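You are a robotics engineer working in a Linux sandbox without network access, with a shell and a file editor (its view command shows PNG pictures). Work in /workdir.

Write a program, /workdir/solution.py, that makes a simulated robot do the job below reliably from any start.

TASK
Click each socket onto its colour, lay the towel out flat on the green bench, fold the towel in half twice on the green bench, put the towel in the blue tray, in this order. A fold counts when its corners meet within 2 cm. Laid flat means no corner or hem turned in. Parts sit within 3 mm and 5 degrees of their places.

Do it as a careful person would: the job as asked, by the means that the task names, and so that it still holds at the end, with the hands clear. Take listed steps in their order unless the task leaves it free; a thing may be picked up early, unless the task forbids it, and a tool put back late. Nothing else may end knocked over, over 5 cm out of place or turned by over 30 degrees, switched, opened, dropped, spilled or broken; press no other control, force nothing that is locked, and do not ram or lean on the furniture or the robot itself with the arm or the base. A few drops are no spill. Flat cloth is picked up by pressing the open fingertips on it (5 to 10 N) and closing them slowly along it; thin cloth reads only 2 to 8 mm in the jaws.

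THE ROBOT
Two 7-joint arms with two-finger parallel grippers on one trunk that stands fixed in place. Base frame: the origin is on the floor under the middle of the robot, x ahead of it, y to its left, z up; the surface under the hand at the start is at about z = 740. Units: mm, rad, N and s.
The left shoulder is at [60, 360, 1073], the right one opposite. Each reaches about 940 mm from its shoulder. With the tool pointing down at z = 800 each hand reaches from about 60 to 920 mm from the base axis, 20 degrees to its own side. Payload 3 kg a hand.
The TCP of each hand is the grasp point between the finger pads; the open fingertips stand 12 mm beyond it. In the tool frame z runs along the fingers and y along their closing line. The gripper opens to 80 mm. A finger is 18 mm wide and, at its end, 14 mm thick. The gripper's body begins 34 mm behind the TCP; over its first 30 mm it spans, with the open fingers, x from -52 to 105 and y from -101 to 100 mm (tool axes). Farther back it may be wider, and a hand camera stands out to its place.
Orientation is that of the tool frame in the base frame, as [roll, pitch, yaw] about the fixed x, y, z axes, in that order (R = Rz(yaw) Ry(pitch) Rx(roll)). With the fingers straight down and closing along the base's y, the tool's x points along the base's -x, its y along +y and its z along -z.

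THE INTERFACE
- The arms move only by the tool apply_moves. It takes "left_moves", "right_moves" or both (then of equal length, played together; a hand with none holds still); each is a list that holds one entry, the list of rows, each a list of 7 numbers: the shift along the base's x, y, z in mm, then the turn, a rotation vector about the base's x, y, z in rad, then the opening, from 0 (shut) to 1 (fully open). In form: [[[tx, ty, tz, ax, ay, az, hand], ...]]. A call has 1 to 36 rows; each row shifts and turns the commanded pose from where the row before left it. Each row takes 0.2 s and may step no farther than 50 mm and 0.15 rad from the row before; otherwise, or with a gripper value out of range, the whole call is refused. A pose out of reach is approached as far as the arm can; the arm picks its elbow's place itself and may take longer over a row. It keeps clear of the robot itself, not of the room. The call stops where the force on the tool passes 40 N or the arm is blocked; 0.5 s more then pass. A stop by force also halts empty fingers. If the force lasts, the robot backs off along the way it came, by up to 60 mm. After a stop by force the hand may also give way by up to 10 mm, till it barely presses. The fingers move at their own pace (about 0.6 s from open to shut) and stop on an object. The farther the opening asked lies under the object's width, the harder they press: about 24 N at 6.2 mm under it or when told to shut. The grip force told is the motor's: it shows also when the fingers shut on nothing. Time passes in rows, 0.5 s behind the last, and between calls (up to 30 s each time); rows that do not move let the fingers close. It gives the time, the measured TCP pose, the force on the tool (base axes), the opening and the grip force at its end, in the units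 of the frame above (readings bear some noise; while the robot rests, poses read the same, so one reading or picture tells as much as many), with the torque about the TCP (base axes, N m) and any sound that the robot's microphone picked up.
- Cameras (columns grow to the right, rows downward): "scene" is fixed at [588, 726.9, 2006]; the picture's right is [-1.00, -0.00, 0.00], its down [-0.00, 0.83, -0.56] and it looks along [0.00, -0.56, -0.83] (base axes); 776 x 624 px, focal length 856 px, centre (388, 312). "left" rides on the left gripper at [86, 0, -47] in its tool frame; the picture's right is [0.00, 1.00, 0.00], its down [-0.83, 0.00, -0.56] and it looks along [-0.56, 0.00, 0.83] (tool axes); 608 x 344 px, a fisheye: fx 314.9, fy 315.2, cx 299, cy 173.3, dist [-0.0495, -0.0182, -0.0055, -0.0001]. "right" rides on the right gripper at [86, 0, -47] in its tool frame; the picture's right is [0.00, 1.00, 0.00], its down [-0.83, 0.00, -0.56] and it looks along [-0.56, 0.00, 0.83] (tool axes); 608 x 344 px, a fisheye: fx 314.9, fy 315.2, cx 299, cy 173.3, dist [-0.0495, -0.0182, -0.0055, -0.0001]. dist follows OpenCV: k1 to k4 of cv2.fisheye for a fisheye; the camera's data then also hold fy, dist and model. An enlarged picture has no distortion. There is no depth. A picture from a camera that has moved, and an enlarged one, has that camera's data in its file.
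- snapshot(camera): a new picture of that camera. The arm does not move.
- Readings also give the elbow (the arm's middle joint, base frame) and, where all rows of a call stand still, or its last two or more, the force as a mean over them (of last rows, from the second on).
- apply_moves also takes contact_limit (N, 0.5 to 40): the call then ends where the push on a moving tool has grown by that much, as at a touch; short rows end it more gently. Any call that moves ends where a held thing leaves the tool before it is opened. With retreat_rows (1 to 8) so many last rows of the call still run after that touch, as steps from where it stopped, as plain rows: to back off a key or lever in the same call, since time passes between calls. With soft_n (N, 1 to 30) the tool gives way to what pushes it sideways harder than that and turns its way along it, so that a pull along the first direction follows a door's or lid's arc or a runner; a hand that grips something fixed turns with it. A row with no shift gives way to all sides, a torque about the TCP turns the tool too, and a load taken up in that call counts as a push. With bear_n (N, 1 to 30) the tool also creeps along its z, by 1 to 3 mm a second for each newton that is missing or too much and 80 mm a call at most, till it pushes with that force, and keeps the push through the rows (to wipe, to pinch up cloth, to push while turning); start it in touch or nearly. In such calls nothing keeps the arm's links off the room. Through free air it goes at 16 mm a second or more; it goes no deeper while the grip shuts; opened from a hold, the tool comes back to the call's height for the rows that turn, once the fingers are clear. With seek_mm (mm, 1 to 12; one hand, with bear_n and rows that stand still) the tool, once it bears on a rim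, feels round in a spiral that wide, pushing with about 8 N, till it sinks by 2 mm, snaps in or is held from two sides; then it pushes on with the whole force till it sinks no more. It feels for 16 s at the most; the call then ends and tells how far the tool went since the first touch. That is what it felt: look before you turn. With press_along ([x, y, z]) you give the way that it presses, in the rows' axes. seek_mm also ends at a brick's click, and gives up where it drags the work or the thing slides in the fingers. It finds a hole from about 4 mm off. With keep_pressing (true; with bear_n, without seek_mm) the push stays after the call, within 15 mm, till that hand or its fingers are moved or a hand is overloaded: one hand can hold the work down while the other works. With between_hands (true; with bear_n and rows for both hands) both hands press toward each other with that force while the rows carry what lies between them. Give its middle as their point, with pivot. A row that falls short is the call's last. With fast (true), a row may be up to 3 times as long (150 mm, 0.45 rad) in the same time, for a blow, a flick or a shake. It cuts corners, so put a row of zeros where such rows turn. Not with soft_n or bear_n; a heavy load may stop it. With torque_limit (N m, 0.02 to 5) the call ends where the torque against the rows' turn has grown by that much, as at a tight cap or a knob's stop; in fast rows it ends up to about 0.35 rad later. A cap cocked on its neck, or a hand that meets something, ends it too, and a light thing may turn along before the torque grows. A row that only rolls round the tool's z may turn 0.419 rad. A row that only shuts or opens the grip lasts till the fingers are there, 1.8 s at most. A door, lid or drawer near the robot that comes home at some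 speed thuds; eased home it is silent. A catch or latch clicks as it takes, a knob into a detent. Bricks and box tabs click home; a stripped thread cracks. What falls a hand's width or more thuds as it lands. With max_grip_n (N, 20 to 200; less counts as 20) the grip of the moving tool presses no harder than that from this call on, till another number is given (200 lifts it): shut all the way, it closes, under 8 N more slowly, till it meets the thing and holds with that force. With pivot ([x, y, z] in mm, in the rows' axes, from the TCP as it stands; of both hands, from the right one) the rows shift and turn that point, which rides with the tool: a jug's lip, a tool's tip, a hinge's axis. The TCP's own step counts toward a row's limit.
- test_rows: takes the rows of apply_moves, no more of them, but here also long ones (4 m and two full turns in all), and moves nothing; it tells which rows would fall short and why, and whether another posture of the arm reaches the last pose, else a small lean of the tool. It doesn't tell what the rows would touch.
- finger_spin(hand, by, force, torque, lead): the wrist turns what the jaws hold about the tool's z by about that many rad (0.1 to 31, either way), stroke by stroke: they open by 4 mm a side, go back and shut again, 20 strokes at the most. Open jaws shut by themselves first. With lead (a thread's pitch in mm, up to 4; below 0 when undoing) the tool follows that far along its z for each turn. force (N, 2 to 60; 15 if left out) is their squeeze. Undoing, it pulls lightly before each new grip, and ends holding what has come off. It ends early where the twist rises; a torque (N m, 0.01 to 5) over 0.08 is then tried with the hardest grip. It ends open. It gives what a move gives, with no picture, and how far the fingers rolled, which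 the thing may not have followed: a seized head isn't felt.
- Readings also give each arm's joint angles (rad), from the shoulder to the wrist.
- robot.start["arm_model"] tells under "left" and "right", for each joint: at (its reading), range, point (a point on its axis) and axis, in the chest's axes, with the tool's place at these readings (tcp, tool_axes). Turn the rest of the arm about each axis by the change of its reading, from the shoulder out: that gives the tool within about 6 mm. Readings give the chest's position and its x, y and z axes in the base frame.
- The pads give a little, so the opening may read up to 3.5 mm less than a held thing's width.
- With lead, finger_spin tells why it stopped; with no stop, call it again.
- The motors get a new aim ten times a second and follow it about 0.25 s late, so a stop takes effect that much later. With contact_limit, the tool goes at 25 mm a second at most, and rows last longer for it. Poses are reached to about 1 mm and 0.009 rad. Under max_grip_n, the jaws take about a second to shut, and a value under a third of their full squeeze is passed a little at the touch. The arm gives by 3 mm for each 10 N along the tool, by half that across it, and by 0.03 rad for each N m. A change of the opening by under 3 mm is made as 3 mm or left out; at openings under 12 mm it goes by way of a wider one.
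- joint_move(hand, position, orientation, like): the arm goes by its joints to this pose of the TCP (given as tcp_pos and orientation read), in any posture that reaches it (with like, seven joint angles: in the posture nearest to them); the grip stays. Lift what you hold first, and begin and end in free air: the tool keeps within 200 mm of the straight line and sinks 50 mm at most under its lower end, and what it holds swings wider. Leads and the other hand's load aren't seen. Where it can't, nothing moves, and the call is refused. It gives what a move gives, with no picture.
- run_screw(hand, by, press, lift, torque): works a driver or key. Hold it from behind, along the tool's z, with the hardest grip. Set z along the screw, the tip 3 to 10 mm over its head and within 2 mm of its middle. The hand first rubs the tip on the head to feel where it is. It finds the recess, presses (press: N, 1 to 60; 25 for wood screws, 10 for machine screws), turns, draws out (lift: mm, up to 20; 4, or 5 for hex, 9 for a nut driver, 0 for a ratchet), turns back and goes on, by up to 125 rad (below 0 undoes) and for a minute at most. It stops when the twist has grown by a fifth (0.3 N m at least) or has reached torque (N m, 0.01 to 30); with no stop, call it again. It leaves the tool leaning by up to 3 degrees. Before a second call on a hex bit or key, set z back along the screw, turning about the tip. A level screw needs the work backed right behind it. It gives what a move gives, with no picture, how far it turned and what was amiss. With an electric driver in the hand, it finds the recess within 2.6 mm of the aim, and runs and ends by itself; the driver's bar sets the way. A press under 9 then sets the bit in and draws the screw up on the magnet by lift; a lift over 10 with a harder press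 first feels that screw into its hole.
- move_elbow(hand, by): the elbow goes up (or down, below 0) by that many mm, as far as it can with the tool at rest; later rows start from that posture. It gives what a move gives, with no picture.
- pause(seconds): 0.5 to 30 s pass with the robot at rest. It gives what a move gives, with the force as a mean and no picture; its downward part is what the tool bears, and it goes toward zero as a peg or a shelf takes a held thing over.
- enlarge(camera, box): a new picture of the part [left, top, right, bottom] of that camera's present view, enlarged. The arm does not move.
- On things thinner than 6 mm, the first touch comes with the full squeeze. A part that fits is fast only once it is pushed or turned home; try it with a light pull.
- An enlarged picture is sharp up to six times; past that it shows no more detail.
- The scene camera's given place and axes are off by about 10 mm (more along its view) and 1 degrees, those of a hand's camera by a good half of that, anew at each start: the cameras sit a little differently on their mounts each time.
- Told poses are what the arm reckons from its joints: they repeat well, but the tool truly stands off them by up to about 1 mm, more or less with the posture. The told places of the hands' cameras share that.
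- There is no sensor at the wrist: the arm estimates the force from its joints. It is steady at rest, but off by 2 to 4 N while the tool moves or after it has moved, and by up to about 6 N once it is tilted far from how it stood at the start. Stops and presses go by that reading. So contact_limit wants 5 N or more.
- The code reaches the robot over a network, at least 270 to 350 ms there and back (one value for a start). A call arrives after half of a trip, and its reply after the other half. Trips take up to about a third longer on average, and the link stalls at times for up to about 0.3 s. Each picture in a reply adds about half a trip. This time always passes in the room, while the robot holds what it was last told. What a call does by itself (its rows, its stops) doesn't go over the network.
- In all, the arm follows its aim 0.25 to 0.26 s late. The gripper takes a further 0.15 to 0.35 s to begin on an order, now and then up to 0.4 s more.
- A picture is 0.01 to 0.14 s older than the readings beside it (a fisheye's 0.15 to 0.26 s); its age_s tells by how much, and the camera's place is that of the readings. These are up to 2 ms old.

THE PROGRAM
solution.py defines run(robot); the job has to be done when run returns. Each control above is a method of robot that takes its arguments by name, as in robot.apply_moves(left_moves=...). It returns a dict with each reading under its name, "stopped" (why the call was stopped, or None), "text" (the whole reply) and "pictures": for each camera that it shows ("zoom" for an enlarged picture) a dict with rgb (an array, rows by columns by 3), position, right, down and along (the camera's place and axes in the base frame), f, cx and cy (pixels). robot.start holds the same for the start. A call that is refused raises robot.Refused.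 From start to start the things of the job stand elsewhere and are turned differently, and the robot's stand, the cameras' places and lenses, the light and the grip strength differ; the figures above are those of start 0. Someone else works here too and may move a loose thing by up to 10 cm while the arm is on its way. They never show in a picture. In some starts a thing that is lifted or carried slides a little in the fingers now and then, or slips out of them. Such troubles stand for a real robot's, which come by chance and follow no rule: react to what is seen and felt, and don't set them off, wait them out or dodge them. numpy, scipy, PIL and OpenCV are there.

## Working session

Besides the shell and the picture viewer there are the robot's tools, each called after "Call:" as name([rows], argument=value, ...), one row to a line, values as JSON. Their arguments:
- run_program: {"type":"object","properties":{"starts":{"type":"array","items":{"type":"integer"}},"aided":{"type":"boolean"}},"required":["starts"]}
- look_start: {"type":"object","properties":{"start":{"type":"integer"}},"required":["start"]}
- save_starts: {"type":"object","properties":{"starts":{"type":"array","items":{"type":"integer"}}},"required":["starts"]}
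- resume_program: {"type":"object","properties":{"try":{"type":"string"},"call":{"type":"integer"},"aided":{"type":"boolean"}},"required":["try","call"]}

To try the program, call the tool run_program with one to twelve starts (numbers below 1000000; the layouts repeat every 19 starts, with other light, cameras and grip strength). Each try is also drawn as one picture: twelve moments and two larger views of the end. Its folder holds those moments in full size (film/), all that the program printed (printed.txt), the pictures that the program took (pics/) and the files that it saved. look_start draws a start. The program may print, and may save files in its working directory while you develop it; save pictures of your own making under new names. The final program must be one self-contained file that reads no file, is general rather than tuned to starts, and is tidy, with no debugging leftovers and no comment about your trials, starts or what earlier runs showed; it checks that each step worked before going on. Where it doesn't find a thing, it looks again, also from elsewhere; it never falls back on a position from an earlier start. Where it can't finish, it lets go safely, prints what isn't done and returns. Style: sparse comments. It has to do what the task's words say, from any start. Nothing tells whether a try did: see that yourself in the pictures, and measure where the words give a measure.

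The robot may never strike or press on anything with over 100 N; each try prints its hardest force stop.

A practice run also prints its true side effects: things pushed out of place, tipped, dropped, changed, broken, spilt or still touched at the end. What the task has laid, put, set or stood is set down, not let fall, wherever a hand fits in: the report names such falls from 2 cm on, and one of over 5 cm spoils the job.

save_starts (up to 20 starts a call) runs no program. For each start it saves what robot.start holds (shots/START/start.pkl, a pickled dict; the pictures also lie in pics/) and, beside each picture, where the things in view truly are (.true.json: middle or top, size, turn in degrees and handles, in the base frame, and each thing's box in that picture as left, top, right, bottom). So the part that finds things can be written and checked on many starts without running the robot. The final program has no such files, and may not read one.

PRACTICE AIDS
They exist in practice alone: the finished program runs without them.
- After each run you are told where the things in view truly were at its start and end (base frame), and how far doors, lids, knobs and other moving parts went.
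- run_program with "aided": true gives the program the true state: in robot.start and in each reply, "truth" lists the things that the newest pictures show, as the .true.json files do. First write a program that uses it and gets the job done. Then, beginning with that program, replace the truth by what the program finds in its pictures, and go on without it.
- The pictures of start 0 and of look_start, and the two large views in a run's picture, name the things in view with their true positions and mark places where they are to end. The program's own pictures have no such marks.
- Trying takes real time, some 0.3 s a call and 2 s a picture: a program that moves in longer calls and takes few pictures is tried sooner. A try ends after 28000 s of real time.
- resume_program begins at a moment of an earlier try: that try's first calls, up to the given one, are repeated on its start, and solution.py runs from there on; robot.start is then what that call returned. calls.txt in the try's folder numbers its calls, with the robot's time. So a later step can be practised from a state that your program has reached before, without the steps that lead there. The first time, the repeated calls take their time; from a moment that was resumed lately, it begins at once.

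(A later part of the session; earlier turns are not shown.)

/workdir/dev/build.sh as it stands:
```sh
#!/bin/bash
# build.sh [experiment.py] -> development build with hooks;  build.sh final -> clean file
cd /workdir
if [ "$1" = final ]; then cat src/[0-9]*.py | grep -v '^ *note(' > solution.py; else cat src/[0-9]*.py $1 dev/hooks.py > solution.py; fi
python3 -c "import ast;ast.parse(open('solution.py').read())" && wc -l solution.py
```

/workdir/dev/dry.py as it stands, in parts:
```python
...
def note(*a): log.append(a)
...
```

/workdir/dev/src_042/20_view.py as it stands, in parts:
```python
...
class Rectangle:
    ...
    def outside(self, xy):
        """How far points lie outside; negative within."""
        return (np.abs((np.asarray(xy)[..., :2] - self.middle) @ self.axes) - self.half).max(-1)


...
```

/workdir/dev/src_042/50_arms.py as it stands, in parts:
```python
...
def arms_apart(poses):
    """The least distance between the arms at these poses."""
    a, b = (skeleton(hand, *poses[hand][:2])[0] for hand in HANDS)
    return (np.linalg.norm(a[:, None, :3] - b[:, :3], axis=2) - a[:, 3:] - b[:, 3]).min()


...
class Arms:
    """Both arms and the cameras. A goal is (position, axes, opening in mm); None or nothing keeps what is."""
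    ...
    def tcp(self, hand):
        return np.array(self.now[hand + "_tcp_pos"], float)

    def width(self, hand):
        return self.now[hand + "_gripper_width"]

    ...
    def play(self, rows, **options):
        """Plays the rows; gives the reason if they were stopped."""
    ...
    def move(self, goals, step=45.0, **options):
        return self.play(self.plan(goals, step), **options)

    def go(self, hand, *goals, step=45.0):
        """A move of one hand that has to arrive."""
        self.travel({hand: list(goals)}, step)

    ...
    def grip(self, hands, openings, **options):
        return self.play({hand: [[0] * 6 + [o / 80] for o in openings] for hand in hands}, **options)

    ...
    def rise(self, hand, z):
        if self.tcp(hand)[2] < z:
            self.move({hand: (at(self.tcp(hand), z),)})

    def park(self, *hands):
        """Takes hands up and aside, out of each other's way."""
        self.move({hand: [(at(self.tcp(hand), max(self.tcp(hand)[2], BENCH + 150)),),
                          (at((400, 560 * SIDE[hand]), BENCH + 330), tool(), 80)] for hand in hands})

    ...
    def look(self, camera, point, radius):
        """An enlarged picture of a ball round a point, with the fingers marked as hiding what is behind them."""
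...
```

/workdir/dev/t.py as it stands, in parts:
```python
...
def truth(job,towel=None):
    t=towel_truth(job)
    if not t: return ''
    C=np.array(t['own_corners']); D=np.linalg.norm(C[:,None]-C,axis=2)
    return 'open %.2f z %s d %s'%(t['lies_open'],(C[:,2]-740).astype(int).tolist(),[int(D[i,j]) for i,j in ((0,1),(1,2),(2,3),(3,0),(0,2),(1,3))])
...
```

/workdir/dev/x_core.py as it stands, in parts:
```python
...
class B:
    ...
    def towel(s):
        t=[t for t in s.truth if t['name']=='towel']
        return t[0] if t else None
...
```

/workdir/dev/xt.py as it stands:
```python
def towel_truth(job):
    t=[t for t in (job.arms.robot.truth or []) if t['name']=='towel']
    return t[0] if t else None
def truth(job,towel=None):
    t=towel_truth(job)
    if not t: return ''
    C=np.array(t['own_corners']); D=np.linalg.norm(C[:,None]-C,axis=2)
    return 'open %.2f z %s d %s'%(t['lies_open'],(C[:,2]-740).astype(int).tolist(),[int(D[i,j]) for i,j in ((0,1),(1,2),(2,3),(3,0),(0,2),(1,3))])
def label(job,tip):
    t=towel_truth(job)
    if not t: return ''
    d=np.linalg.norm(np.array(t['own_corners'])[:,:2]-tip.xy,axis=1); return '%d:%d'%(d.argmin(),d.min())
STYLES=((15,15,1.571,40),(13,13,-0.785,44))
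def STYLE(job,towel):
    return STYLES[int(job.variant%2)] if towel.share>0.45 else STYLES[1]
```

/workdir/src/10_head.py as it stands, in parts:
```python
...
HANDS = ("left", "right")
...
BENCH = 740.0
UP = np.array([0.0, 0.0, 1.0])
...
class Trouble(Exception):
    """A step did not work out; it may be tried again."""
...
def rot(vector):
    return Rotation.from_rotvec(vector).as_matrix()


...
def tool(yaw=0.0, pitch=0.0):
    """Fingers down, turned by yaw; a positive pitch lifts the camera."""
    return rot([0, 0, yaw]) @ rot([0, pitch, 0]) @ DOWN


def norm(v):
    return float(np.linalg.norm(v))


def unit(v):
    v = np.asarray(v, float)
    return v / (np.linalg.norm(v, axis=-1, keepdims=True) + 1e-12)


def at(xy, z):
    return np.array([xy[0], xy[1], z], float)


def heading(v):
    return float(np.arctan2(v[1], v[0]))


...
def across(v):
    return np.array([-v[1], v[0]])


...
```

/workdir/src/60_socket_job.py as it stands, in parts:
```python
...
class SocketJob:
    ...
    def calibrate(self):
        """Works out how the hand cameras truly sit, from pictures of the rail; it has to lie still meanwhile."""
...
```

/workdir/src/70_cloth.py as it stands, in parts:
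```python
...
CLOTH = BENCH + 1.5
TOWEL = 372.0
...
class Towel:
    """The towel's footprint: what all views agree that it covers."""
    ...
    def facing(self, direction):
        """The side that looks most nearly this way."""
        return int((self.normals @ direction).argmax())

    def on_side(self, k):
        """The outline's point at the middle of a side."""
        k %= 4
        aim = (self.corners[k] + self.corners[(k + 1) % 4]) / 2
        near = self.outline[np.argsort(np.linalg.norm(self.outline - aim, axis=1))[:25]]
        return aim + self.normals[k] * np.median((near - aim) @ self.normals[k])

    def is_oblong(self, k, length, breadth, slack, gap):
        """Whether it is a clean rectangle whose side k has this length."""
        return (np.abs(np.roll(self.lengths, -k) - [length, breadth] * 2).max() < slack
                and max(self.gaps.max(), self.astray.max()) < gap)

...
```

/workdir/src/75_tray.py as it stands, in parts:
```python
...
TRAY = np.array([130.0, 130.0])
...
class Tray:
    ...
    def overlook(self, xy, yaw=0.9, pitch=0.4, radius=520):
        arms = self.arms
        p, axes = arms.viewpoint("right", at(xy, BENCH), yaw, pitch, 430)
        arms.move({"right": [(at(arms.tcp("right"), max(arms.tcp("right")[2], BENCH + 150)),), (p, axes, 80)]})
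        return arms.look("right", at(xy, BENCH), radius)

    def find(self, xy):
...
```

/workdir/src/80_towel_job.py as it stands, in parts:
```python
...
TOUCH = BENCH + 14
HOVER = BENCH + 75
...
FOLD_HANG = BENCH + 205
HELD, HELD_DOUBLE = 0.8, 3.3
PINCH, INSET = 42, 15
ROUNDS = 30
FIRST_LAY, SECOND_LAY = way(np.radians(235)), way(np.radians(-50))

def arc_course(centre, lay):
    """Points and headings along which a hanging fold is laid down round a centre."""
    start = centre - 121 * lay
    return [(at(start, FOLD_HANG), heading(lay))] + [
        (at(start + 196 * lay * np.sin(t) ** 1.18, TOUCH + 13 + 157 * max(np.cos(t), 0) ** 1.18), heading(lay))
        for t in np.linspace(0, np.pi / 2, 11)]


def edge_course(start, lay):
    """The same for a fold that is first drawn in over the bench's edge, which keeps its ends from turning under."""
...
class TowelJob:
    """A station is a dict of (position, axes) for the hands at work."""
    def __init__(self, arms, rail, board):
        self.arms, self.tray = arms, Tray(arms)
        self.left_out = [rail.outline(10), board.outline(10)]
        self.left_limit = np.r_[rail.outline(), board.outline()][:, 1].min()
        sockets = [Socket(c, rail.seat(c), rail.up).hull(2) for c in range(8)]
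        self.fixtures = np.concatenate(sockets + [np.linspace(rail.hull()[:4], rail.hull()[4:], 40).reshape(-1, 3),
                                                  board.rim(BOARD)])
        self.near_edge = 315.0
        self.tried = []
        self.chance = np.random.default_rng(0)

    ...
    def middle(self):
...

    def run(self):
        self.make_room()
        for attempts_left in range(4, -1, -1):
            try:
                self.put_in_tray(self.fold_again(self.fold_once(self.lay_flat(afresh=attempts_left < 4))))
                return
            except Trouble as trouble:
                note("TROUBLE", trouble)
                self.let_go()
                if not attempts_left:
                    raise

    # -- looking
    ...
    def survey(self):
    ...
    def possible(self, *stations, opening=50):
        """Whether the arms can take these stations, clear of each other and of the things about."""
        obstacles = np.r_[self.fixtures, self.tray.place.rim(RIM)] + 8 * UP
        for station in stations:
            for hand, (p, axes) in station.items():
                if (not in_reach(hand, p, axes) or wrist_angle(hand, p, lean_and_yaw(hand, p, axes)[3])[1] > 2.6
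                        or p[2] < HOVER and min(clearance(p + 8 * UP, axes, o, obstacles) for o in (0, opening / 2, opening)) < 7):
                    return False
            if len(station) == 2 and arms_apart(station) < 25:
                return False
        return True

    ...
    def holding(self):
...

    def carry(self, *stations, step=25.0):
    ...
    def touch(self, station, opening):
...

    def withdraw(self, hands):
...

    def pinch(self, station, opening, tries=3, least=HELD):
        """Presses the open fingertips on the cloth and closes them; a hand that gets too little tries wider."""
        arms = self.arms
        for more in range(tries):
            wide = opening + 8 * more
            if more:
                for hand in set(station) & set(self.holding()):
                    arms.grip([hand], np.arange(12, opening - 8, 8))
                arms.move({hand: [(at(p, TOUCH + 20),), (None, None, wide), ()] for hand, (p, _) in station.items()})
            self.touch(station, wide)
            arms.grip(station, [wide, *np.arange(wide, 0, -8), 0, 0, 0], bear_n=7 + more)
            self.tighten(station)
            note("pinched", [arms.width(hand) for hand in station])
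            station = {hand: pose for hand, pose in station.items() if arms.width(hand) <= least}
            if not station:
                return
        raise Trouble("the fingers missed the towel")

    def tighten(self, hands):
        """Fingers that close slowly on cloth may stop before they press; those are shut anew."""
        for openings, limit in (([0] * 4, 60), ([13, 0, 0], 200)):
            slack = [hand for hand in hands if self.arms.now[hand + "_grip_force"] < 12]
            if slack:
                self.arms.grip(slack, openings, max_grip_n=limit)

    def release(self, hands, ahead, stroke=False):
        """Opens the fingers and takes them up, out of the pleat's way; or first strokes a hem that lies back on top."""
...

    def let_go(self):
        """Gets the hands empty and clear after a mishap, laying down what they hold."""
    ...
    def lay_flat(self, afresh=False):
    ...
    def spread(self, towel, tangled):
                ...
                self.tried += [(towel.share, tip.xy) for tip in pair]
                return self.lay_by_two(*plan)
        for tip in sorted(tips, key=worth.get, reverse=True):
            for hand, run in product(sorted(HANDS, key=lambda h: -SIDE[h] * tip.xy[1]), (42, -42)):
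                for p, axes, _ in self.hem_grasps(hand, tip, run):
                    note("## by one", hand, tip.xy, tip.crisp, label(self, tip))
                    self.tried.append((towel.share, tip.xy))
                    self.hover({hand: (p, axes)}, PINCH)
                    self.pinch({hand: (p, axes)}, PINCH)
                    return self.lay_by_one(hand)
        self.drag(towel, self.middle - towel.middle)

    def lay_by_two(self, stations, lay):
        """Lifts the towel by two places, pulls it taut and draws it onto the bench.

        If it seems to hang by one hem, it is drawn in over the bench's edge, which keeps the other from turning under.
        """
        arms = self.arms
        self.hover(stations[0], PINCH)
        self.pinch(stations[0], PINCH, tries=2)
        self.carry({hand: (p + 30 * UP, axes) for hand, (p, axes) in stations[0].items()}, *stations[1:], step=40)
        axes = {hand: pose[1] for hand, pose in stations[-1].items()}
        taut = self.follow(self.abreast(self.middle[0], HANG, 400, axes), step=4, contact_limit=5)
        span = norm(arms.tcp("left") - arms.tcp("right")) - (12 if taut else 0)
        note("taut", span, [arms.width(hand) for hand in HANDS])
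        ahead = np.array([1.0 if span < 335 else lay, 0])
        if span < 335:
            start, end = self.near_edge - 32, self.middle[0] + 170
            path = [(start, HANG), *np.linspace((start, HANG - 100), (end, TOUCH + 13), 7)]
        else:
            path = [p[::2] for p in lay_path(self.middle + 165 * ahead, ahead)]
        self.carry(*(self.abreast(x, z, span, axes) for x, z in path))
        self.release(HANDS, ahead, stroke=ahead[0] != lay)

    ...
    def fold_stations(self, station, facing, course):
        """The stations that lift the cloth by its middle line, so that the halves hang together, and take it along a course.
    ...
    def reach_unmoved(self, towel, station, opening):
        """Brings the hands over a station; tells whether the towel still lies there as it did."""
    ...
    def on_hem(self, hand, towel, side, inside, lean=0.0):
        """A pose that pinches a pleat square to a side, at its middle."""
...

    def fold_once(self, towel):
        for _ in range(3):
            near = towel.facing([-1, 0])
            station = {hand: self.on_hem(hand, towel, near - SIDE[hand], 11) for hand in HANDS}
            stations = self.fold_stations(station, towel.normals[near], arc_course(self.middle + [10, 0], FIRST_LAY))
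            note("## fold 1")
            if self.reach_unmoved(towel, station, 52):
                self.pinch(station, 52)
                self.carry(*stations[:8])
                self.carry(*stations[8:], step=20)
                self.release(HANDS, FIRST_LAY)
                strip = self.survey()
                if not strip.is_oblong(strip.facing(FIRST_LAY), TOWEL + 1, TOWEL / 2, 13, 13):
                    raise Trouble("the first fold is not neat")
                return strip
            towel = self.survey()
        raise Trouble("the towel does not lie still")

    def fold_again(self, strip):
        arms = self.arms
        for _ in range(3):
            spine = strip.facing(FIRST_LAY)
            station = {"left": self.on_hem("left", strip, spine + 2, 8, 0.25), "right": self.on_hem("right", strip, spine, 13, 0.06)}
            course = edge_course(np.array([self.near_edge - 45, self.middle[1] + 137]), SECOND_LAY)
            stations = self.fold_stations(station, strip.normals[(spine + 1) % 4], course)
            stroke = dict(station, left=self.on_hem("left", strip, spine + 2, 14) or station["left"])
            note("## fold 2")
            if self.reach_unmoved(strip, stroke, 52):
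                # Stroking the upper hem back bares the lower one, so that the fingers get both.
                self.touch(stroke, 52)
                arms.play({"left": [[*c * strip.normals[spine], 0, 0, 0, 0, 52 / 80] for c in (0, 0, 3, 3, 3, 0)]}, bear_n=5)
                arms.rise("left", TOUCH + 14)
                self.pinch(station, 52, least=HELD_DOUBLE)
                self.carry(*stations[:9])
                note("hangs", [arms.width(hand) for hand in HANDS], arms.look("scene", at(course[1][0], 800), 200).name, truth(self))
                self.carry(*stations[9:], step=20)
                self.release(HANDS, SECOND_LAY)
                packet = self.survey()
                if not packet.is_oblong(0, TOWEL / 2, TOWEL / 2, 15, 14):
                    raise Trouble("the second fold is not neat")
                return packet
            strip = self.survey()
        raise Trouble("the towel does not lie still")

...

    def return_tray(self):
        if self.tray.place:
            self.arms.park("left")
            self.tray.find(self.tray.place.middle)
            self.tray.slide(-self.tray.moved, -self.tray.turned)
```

View /workdir/dev/v.png

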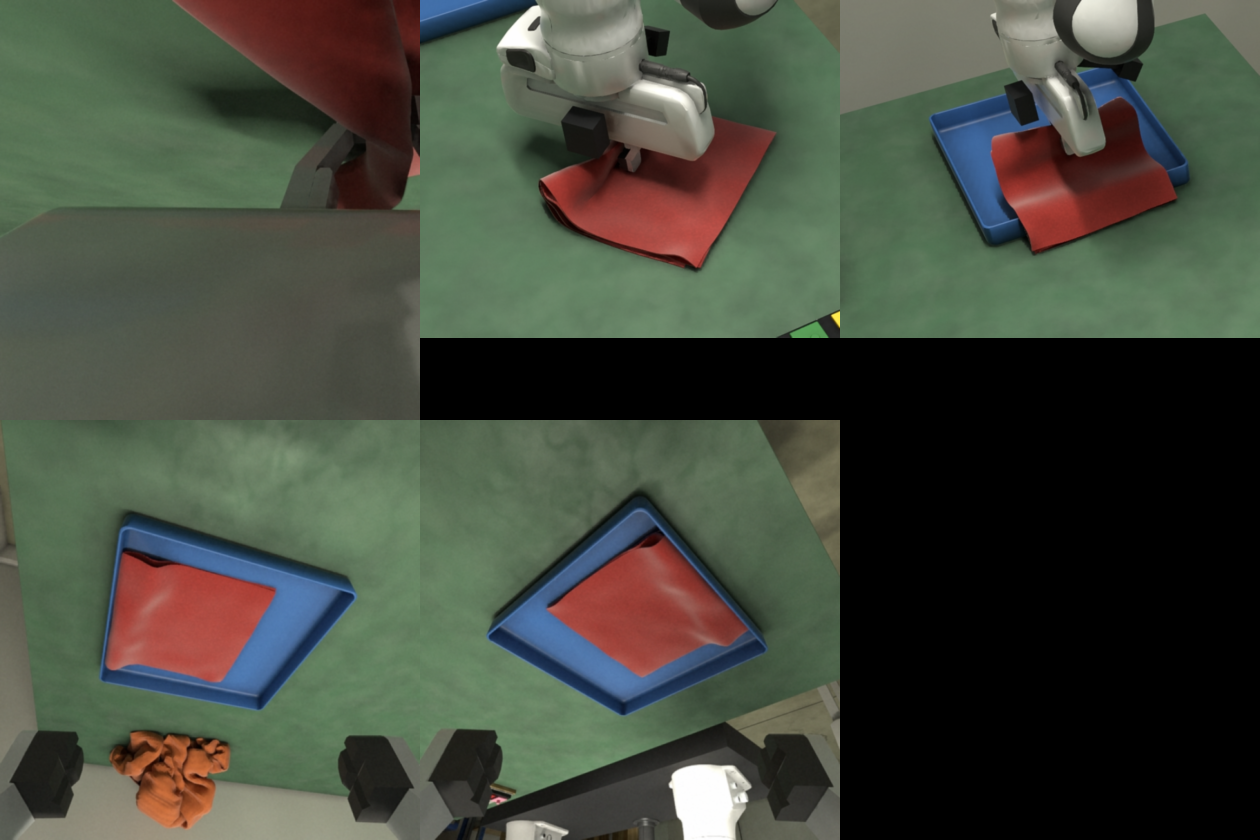

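```bash
cd /workdir; cp -r src dev/src_047; python3 - <<'E'
p='/workdir/src/80_towel_job.py'
s=open(p).read()
def rep(a,b):
    global s
    assert s.count(a)==1,a
    s=s.replace(a,b)
rep("HELD, HELD_DOUBLE = 0.8, 3.3\nPINCH, INSET = 42, 15\n","HELD, HELD_DOUBLE, HELD_FOURFOLD = 0.8, 3.3, 6.0\nPINCH, WIDE_PINCH, SCOOP = 42, 52, 66\nINSET, STROKE = 15, 21\n")
rep("if len(station) == 2 and arms_apart(station) < 25:","if len(station) == 2 and arms_apart(station) < (25 if station[\"left\"][0][2] < HOVER else 15):")
a=s.index("    def pinch(self"); b=s.index("    def tighten")
s=s[:a]+'''    def pinch(self, station, opening, tries=3, double=()):
        """Closes fingertips that touch the cloth; a hand that gets nothing, or one layer for two, tries wider."""
        arms = self.arms
        for more in range(tries):
            wide = opening + 8 * more
            if more:
                for hand in set(station) & set(self.holding()):
                    arms.grip([hand], np.arange(12, opening - 8, 8))
                arms.move({hand: [(at(p, TOUCH + 20),), (None, None, wide), ()] for hand, (p, _) in station.items()})
                self.touch(station, wide)
            arms.grip(station, [wide, *np.arange(wide, 0, -8), 0, 0, 0], bear_n=7 + more)
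            self.tighten(station)
            note("pinched", [arms.width(hand) for hand in station])
            station = {hand: pose for hand, pose in station.items() if arms.width(hand) <= (HELD_DOUBLE if hand in double else HELD)}
            if not station:
                return
        raise Trouble("the fingers missed the towel")

'''+s[b:]
rep("""                    self.pinch({hand: (p, axes)}, PINCH)""","""                    self.touch({hand: (p, axes)}, PINCH)
                    self.pinch({hand: (p, axes)}, PINCH)""")
rep("""        self.pinch(stations[0], PINCH, tries=2)""","""        self.touch(stations[0], PINCH)
        self.pinch(stations[0], PINCH, tries=2)""")
rep("""            stations = self.fold_stations(station, towel.normals[near], arc_course(self.middle + [10, 0], FIRST_LAY))
""","""            centre = np.array([max(self.near_edge + 222, 490), self.left_limit - 240])
            stations = self.fold_stations(station, towel.normals[near], arc_course(centre, FIRST_LAY))
""")
rep("""            if self.reach_unmoved(towel, station, 52):
                self.pinch(station, 52)
""","""            if self.reach_unmoved(towel, station, WIDE_PINCH):
                self.touch(station, WIDE_PINCH)
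                self.pinch(station, WIDE_PINCH)
""")
a=s.index("    def fold_again"); b=s.index("    def return_tray")
s=s[:a]+'''    def bare_lower_hem(self, pose, out):
        """Strokes the upper hem back with the left fingers' inner edges, then rocks them onto the lower hem."""
        self.touch({"left": pose}, WIDE_PINCH)
        rest, stroke, rock = [0] * 6, [*-STROKE / 7 * out, 0, 0, 0, 0], [0, 0, 0, *0.055 * across(out), 0]
        rows = [rest] * 2 + [stroke] * 7 + [rest] + [rock] * 6 + [rest]
        self.arms.play({"left": [row + [WIDE_PINCH / 80] for row in rows]}, bear_n=6, pivot=[0, 0, -12.5])

    def fold_again(self, strip):
        for _ in range(3):
            spine = strip.facing(FIRST_LAY)
            out = strip.normals[(spine + 2) % 4]
            station = {"left": self.on_hem("left", strip, spine + 2, STROKE / 2 + 7, 0.25),
                       "right": self.on_hem("right", strip, spine, SPINE_IN, 0.06)}
            course = edge_course(np.array([self.near_edge - 38, self.middle[1] + 137]), SECOND_LAY)
            stations = self.fold_stations(station, strip.normals[(spine + 1) % 4], course)
            (left, left_axes), (right, right_axes) = station.values()
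            first = {"left": (left + at((STROKE - 4) * out, -1.5), rot(at(-0.33 * across(out), 0)) @ left_axes),
                     "right": (right - at(40 * out, 0), rot(at(-0.15 * across(out), 0)) @ right_axes)}
            note("## fold 2", STROKE, SPINE_IN)
            if self.reach_unmoved(strip, first, WIDE_PINCH):
                self.bare_lower_hem(first["left"], out)
                self.arms.go("right", (at(right, HOVER - 30), right_axes))
                self.touch({"right": station["right"]}, WIDE_PINCH)
                note(self.arms.look("left", at(strip.on_side(spine + 2), CLOTH), 45).name)
                self.pinch(station, WIDE_PINCH, double=["right"])
                self.carry(*stations[:9])
                note("hangs", [self.arms.width(hand) for hand in HANDS], self.arms.look("scene", at(course[1][0], 800), 200).name, truth(self))
                self.carry(*stations[9:], step=20)
                self.release(HANDS, SECOND_LAY)
                return self.survey()
            strip = self.survey()
        raise Trouble("the towel does not lie still")

    # -- into the tray

    def scoop(self, station, out):
        """Takes hold of the fold: the inner finger stays put and pins the layers while the outer one sweeps them up to it."""
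        arms = self.arms
        self.touch(station, SCOOP)
        gaps = np.r_[[SCOOP] * 3, np.arange(SCOOP - 4, 8, -4), [0] * 4]
        creep = np.r_[0, 0, -np.diff(np.maximum(gaps, 6))[:-1]] / 2
        arms.play({"right": [[*-c * out, 0, 0, 0, 0, gap / 80] for c, gap in zip(creep, gaps)]}, bear_n=SCOOP_N)
        self.tighten(station)
        note("spine", arms.width("right"), SCOOP_N, arms.look("scene", at(arms.tcp("right")[:2] - 50 * out, CLOTH), 160).name, truth(self))
        if arms.width("right") > HELD_FOURFOLD:
            return True
        arms.grip(station, [30])
        self.withdraw(station)
        return False

    def put_in_tray(self, packet):
        arms, tray = self.arms, self.tray
        for _ in range(3):
            if not self.is_neat(packet):
                raise Trouble("the second fold is not neat")
            arms.park("left")
            tray.find(tray.place.middle)
            k = packet.facing(SECOND_LAY)
            out = packet.normals[k]
            axes = rot(at(0.04 * across(out), 0)) @ tool(heading(out) + np.pi / 2)
            station = {"right": (at(packet.on_side(k) - (SCOOP / 2 - 5) * out, TOUCH), axes)}
            note("## tow")
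            if self.reach_unmoved(packet, station, SCOOP) and self.scoop(station, out):
                self.tow(out)
                return self.check_in_tray()
            packet = self.survey()
        raise Trouble("the folded towel could not be taken")

    def tow(self, out):
        """Tows the folded towel by its fold over the tray's rim, so that it stays flat."""
        arms, place = self.arms, self.tray.place
        into = min(np.r_[place.axes.T, -place.axes.T], key=lambda axis: axis[1])
        p = arms.tcp("right")
        tail, stations = p[:2] - 90 * out, []
        for q in [p + 12 * UP] + [at(place.middle + along * into, TOUCH + height)
                                  for along, height in ((-260, 25), (-170, 60), (-70, 60), (20, 40), (44, 14))]:
            for r in np.linspace(p, q, int(norm(q - p) / 20) + 2)[1:]:
                tail = r[:2] + 90 * unit(tail - r[:2])
                stations.append({"right": (r, tool(heading(r[:2] - tail) + np.pi / 2))})
            p = q
        self.carry(*stations)
        arms.grip(["right"], [30])
        arms.rise("right", BENCH + 120)

    def is_neat(self, packet, slack=0.0):
        """Whether the corners meet: a layer that falls short makes another stick out, and a skewed one blunts a corner."""
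        slack += self.slack
        return packet.share > 0.2 and packet.is_oblong(0, TOWEL / 2 - 2, TOWEL / 2 - 2, 12 + slack, 9.5 + slack)

    def check_in_tray(self):
        place = self.tray.place
        packet = Towel([self.tray.overlook(place.middle, yaw, -0.2, 240) for yaw in (0.3, 2.4)], place.middle, z=CLOTH + 5)
        note("IN TRAY", packet.share, truth(self, packet), *([packet.lengths, packet.gaps, packet.astray, place.outside(packet.outline).max()] if packet.share > 0.05 else []))
        if not self.is_neat(packet, 1.5) or place.outside(packet.outline).max() > 0:
            raise Trouble("the towel does not lie neatly in the tray")

'''+s[b:]
rep("""        self.tried = []
""","""        self.slack = 0.0
        self.tried = []
""")
rep("""        for attempts_left in range(4, -1, -1):
            try:
                self.put_in_tray(self.fold_again(self.fold_once(self.lay_flat(afresh=attempts_left < 4))))
                return
            except Trouble as trouble:
                note("TROUBLE", trouble)
                self.let_go()
                if not attempts_left:
                    raise
""","""        for attempt in range(ATTEMPTS):
            self.slack = max(attempt - 2, 0)
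            try:
                return self.put_in_tray(self.fold_again(self.fold_once(self.lay_flat(afresh=attempt > 0))))
            except Trouble as trouble:
                note("TROUBLE", trouble)
                self.let_go()
                if attempt == ATTEMPTS - 1:
                    raise
""")
rep("ROUNDS = 30\n","ROUNDS, ATTEMPTS = 30, 8\nSPINE_IN, SCOOP_N = 13, 8\n")
open(p,'w').write(s)
E
cat dev/dry.py | head -60; cat dev/mock.py | head -70; cat dev/layouts.py
```

```text
exec(open('/workdir/dev/mock.py').read())
log=[]
def note(*a): log.append(a)
for n in map(int,sys.argv[1:] or range(19)):
    job=make_job(n); print('layout',n,job.middle,job.near_edge,round(job.left_limit),job.tray.place.middle)
    def survey(poly):
        def f():
            job.views_round0(job.middle,350); return painted(poly)
        return f
    for off,ang in (((0,0),0),((20,0),0.1),((-20,0),-0.1)):
      try:
        sq=Rectangle(job.middle+off,ang,[187,187]).outline(); T=painted(sq)
        log.clear(); job.spread(T,False); print('   ',[l[:2] for l in log if '##' in l[0]]) if log[0][1]!=-1 else 0; job.spread(painted(Rectangle(job.middle+off,ang,[100,187]).outline()),True); job.survey=survey(sq); job.survey(); log.clear()
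        job.drag(T,np.array([80.,0]))
        for k in range(4):
            log.clear(); job.sweep(T,k)
            if not log: print('   no sweep',T.corners[k])
        job.survey=survey(Rectangle(job.middle+[10,0]+off,heading(FIRST_LAY)+ang/2,[93,187]).outline()); S=job.fold_once(T)
        job.survey=survey(Rectangle(job.middle+[-40,40]+off,heading(SECOND_LAY),[93,93]).outline()); P=job.fold_again(S)
        job.put_in_tray(P)
      except Trouble as e: print('   TROUBLE',off,e,[l[0] for l in log][-1:]); job.let_go()
exec(open('/workdir/dev/ld.py').read()); exec(open('/workdir/dev/xt.py').read())
sys.path.insert(0,'/workdir/dev'); import layouts
class Fake:
    class Refused(Exception): pass
    truth=None
    def __init__(s,n):
        s.start=pickle.load(open(f'/workdir/shots/{n}/start.pkl','rb')); s.now=dict(s.start); s.calls=0; s.rows=0; s.worst=999; s.verbose=False
    def apply_moves(s,**kw):
        s.calls+=1; now=dict(s.now); n=len(next(v for k,v in kw.items() if 'moves' in k)[0]); s.rows+=n
        assert 1<=n<=36
        P={h:[np.array(now[h+'_tcp_pos'],float),Rotation.from_euler('xyz',now[h+'_orientation']).as_matrix()] for h in HANDS}
        for i in range(n):
            for h in HANDS:
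                if h+'_moves' in kw:
                    r=np.array(kw[h+'_moves'][0][i]); assert len(kw[h+'_moves'][0])==n and norm(r[:3])<=50 and norm(r[3:6])<=0.15 and 0<=r[6]<=1,r
                    P[h]=[P[h][0]+r[:3],rot(r[3:6])@P[h][1]]; now[h+'_gripper_width']=max(80*r[6],2.4); now[h+'_grip_force']=30
                    if not 215<skeleton(h,*P[h])[1]<710 and sys._getframe(3).f_code.co_name not in ('travel','views_round'): print('   !reach',h,P[h][0],round(skeleton(h,*P[h])[1]),sys._getframe(3).f_code.co_name,sys._getframe(4).f_code.co_name)
            a=arms_apart(P)
            if a<20: print('   !apart',round(a),P['left'][0],P['right'][0],sys._getframe(3).f_code.co_name,sys._getframe(4).f_code.co_name)
            if kw.get('contact_limit')==5 and norm(P['left'][0]-P['right'][0])>290: break
        for h in HANDS:
            now[h+'_tcp_pos']=P[h][0].tolist(); now[h+'_orientation']=Rotation.from_matrix(P[h][1]).as_euler('xyz').tolist()
        now['stopped']=None; s.now=now; return now
    def pause(s,**k): return s.now
class Paint:
    name='x'
    def __init__(s,poly): s.poly=poly
    def flatten(s,grid,z):
        return np.where(grid.paint(s.poly)[...,None],[150.,40,40],[60.,110,70]),np.ones(grid.shape)
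def painted(poly): return Towel([Paint(poly)]*2,np.mean(poly,0))
Towel.still_at=lambda *a:True
def make_job(n):
    d=layouts.things(n); arms=Arms(Fake(n)); arms.straighten=lambda h:None
    r=d['socket rail']; b=d['socket board']; t=d['blue tray']; g=d['green bench']
    rail=Rail(at(r['centre'],PAD_LEVEL),rot([0,0,np.radians(r['yaw']+90)])); board=Rectangle(b['centre'][:2],np.radians(b['yaw']+90),[170,90])
    job=TowelJob(arms,rail,board); job.variant=0; job.near_edge=g['top'][0]-405-5
    job.tray.place=Rectangle([job.middle[0]+20,min(job.left_limit-645,t['centre'][1])],0,TRAY); job.tray.find=lambda xy:None
    job.check_unmoved=lambda *a:True; job.check_in_tray=lambda:None; arms.look=lambda *a:Paint(None)
    job.views_round0=job.views_round
    return job
import json, glob, numpy as np, cv2
def things(s):
    d={}; socks={}
    for c in ('scene','left','right'):
        for x in json.load(open(f'/workdir/shots/{s}/pics/000_{c}.true.json'))['things']:
            if x['name']=='banded socket': socks[tuple(x['centre'])]=x
            else: d[x['name']]=x
    d['socks']=list(socks.values()); return d
def rect(c,size,yaw):
    a=np.radians(yaw); R=np.array([[np.cos(a),-np.sin(a)],[np.sin(a),np.cos(a)]])
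    return np.array(c[:2])+(np.array([[1,1],[1,-1],[-1,-1],[-1,1]])*np.array(size[:2])/2)@R.T
if __name__=='__main__':
    ims=[]
    for s in range(19):
        d=things(s); im=np.full((300,400,3),255,np.uint8)
        f=lambda P:np.int32(np.c_[(700-np.atleast_2d(P)[:,1])/3.8,(1200-np.atleast_2d(P)[:,0])/3.5*3.5/3.8])
        b=d['green bench']; cv2.fillPoly(im,[f(rect(b['top'],b['size'],b['yaw']))],(170,220,170))
        for n,c in (('socket board',(160,160,160)),('socket rail',(0,0,0)),('blue tray',(255,100,0))):
            if n in d: cv2.fillPoly(im,[f(rect(d[n]['centre'],d[n]['size'],d[n]['yaw']))],c)
        for y in (360,-360):
            for r in (790,860): cv2.circle(im,tuple(map(int,f([60,y])[0])),int(r/3.8),(0,0,200),1)
        t=d['towel']['centre']; cv2.polylines(im,[f(rect(t,[350,350],0))],True,(0,0,255))
        cv2.putText(im,str(s),(5,20),0,.7,(0,0,0),2); ims.append(im)
    ims.append(im*0)
    cv2.imwrite('dev/v.png',np.vstack([np.hstack(ims[i:i+4]) for i in range(0,20,4)]))
_things=things
def things(s):
    import os
    d=_things(s)
    for k in range(1,4):
        if os.path.exists(f'/workdir/shots/{s+19*k}'):
            for n,x in _things(s+19*k).items(): d.setdefault(n,x)
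    if 'blue tray' not in d and 'towel tray' in d: d['blue tray']=dict(d['towel tray'],centre=d['towel tray']['top'])
    d.setdefault('blue tray',dict(centre=[520,-450,755],yaw=0))
    return d
```

```bash
cd /workdir; sed -i 's/Rectangle(job.middle+\[10,0\]+off,heading(FIRST_LAY)/Rectangle(np.array([max(job.near_edge+222,490),job.left_limit-240])+off,heading(FIRST_LAY)/; s/Rectangle(job.middle+\[-40,40\]+off/Rectangle(np.array([job.near_edge+215,job.middle[1]+40])+off/' dev/dry.py; sed -i "s/max(80\*r\[6\],2.4)/max(80*r[6],7.4)/" dev/mock.py; time python3 dev/dry.py 2>&1 | cut -c1-150 | awk '{k=$1 $2 $(NF-1) $NF} k!=p; {p=k}' | head -90
```

```text
layout 0 [ 540.  -186.6] 260.0 75 [ 560.  -569.6]
   no sweep [352.98  18.4 ]
layout 1 [ 540.  -222.6] 260.0 39 [ 560.  -605.6]
   no sweep [727.   -17.61]
layout 2 [ 540.   -239.92] 260.0 22 [ 560.   -622.92]
layout 3 [ 540. -182.] 260.0 80 [ 560. -565.]
layout 4 [572.   -59.77] 360.0 202 [ 592.   -442.77]
layout 5 [ 572.   -145.88] 360.0 116 [ 592.   -528.88]
layout 6 [ 540.   -173.74] 310.0 88 [ 560.   -556.74]
layout 7 [ 572.   -158.05] 360.0 104 [ 592.   -541.05]
layout 8 [ 540.   -134.64] 310.0 127 [ 560.   -517.64]
layout 9 [ 540. -132.] 310.0 130 [ 560. -515.]
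   no sweep [727.    72.99]
layout 10 [ 540.   -207.17] 260.0 55 [ 560.   -590.17]
layout 11 [ 540.   -189.29] 310.0 73 [ 560.   -572.29]
layout 12 [572. -32.] 360.0 230 [ 592. -415.]
layout 13 [572.   -33.88] 360.0 228 [ 592.   -416.88]
layout 14 [ 540. -169.] 260.0 93 [ 560. -552.]
layout 15 [ 540.   -129.88] 310.0 132 [ 560.   -512.88]
layout 16 [540.   -99.28] 260.0 163 [ 560.   -482.28]
layout 17 [540.   -47.88] 310.0 214 [ 560.   -430.88]
   no sweep [727.   157.12]
layout 18 [ 540. -182.] 260.0 80 [ 560. -565.]
real	1m30.460s
user	1m29.230s
sys	0m0.556s
```

```bash
cd /workdir; cat > dev/x23.py <<'E'
class TimeUp(Exception): pass
CAP=900
_spread=TowelJob.spread
def _spread2(self,*a):
    if self.arms.now['clock']>CAP: raise TimeUp
    return _spread(self,*a)
TowelJob.spread=_spread2
def run(robot):
    global STROKE,SPINE_IN,SCOOP_N
    k=int(round(robot.start['left_tcp_pos'][0]*10))
    STROKE,SPINE_IN,SCOOP_N=(19,23)[k&1],(13,9)[k>>1&1],(8,14)[k>>2&1]
    arms=Arms(robot); sj=SocketJob(arms); sj.calibrate()
    job=TowelJob(arms,sj.rail,sj.board)
    try: job.run()
    except Trouble as e: note('FAILED',e)
    except TimeUp: note('TIME UP'); return
    job.return_tray(); arms.park(*HANDS); arms.look('scene',at(job.tray.place.middle,BENCH),250); note('END',truth(job))
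E
cat dev/xt.py dev/x23.py > dev/t.py; dev/build.sh dev/t.py
```

```text
2059 solution.py
```

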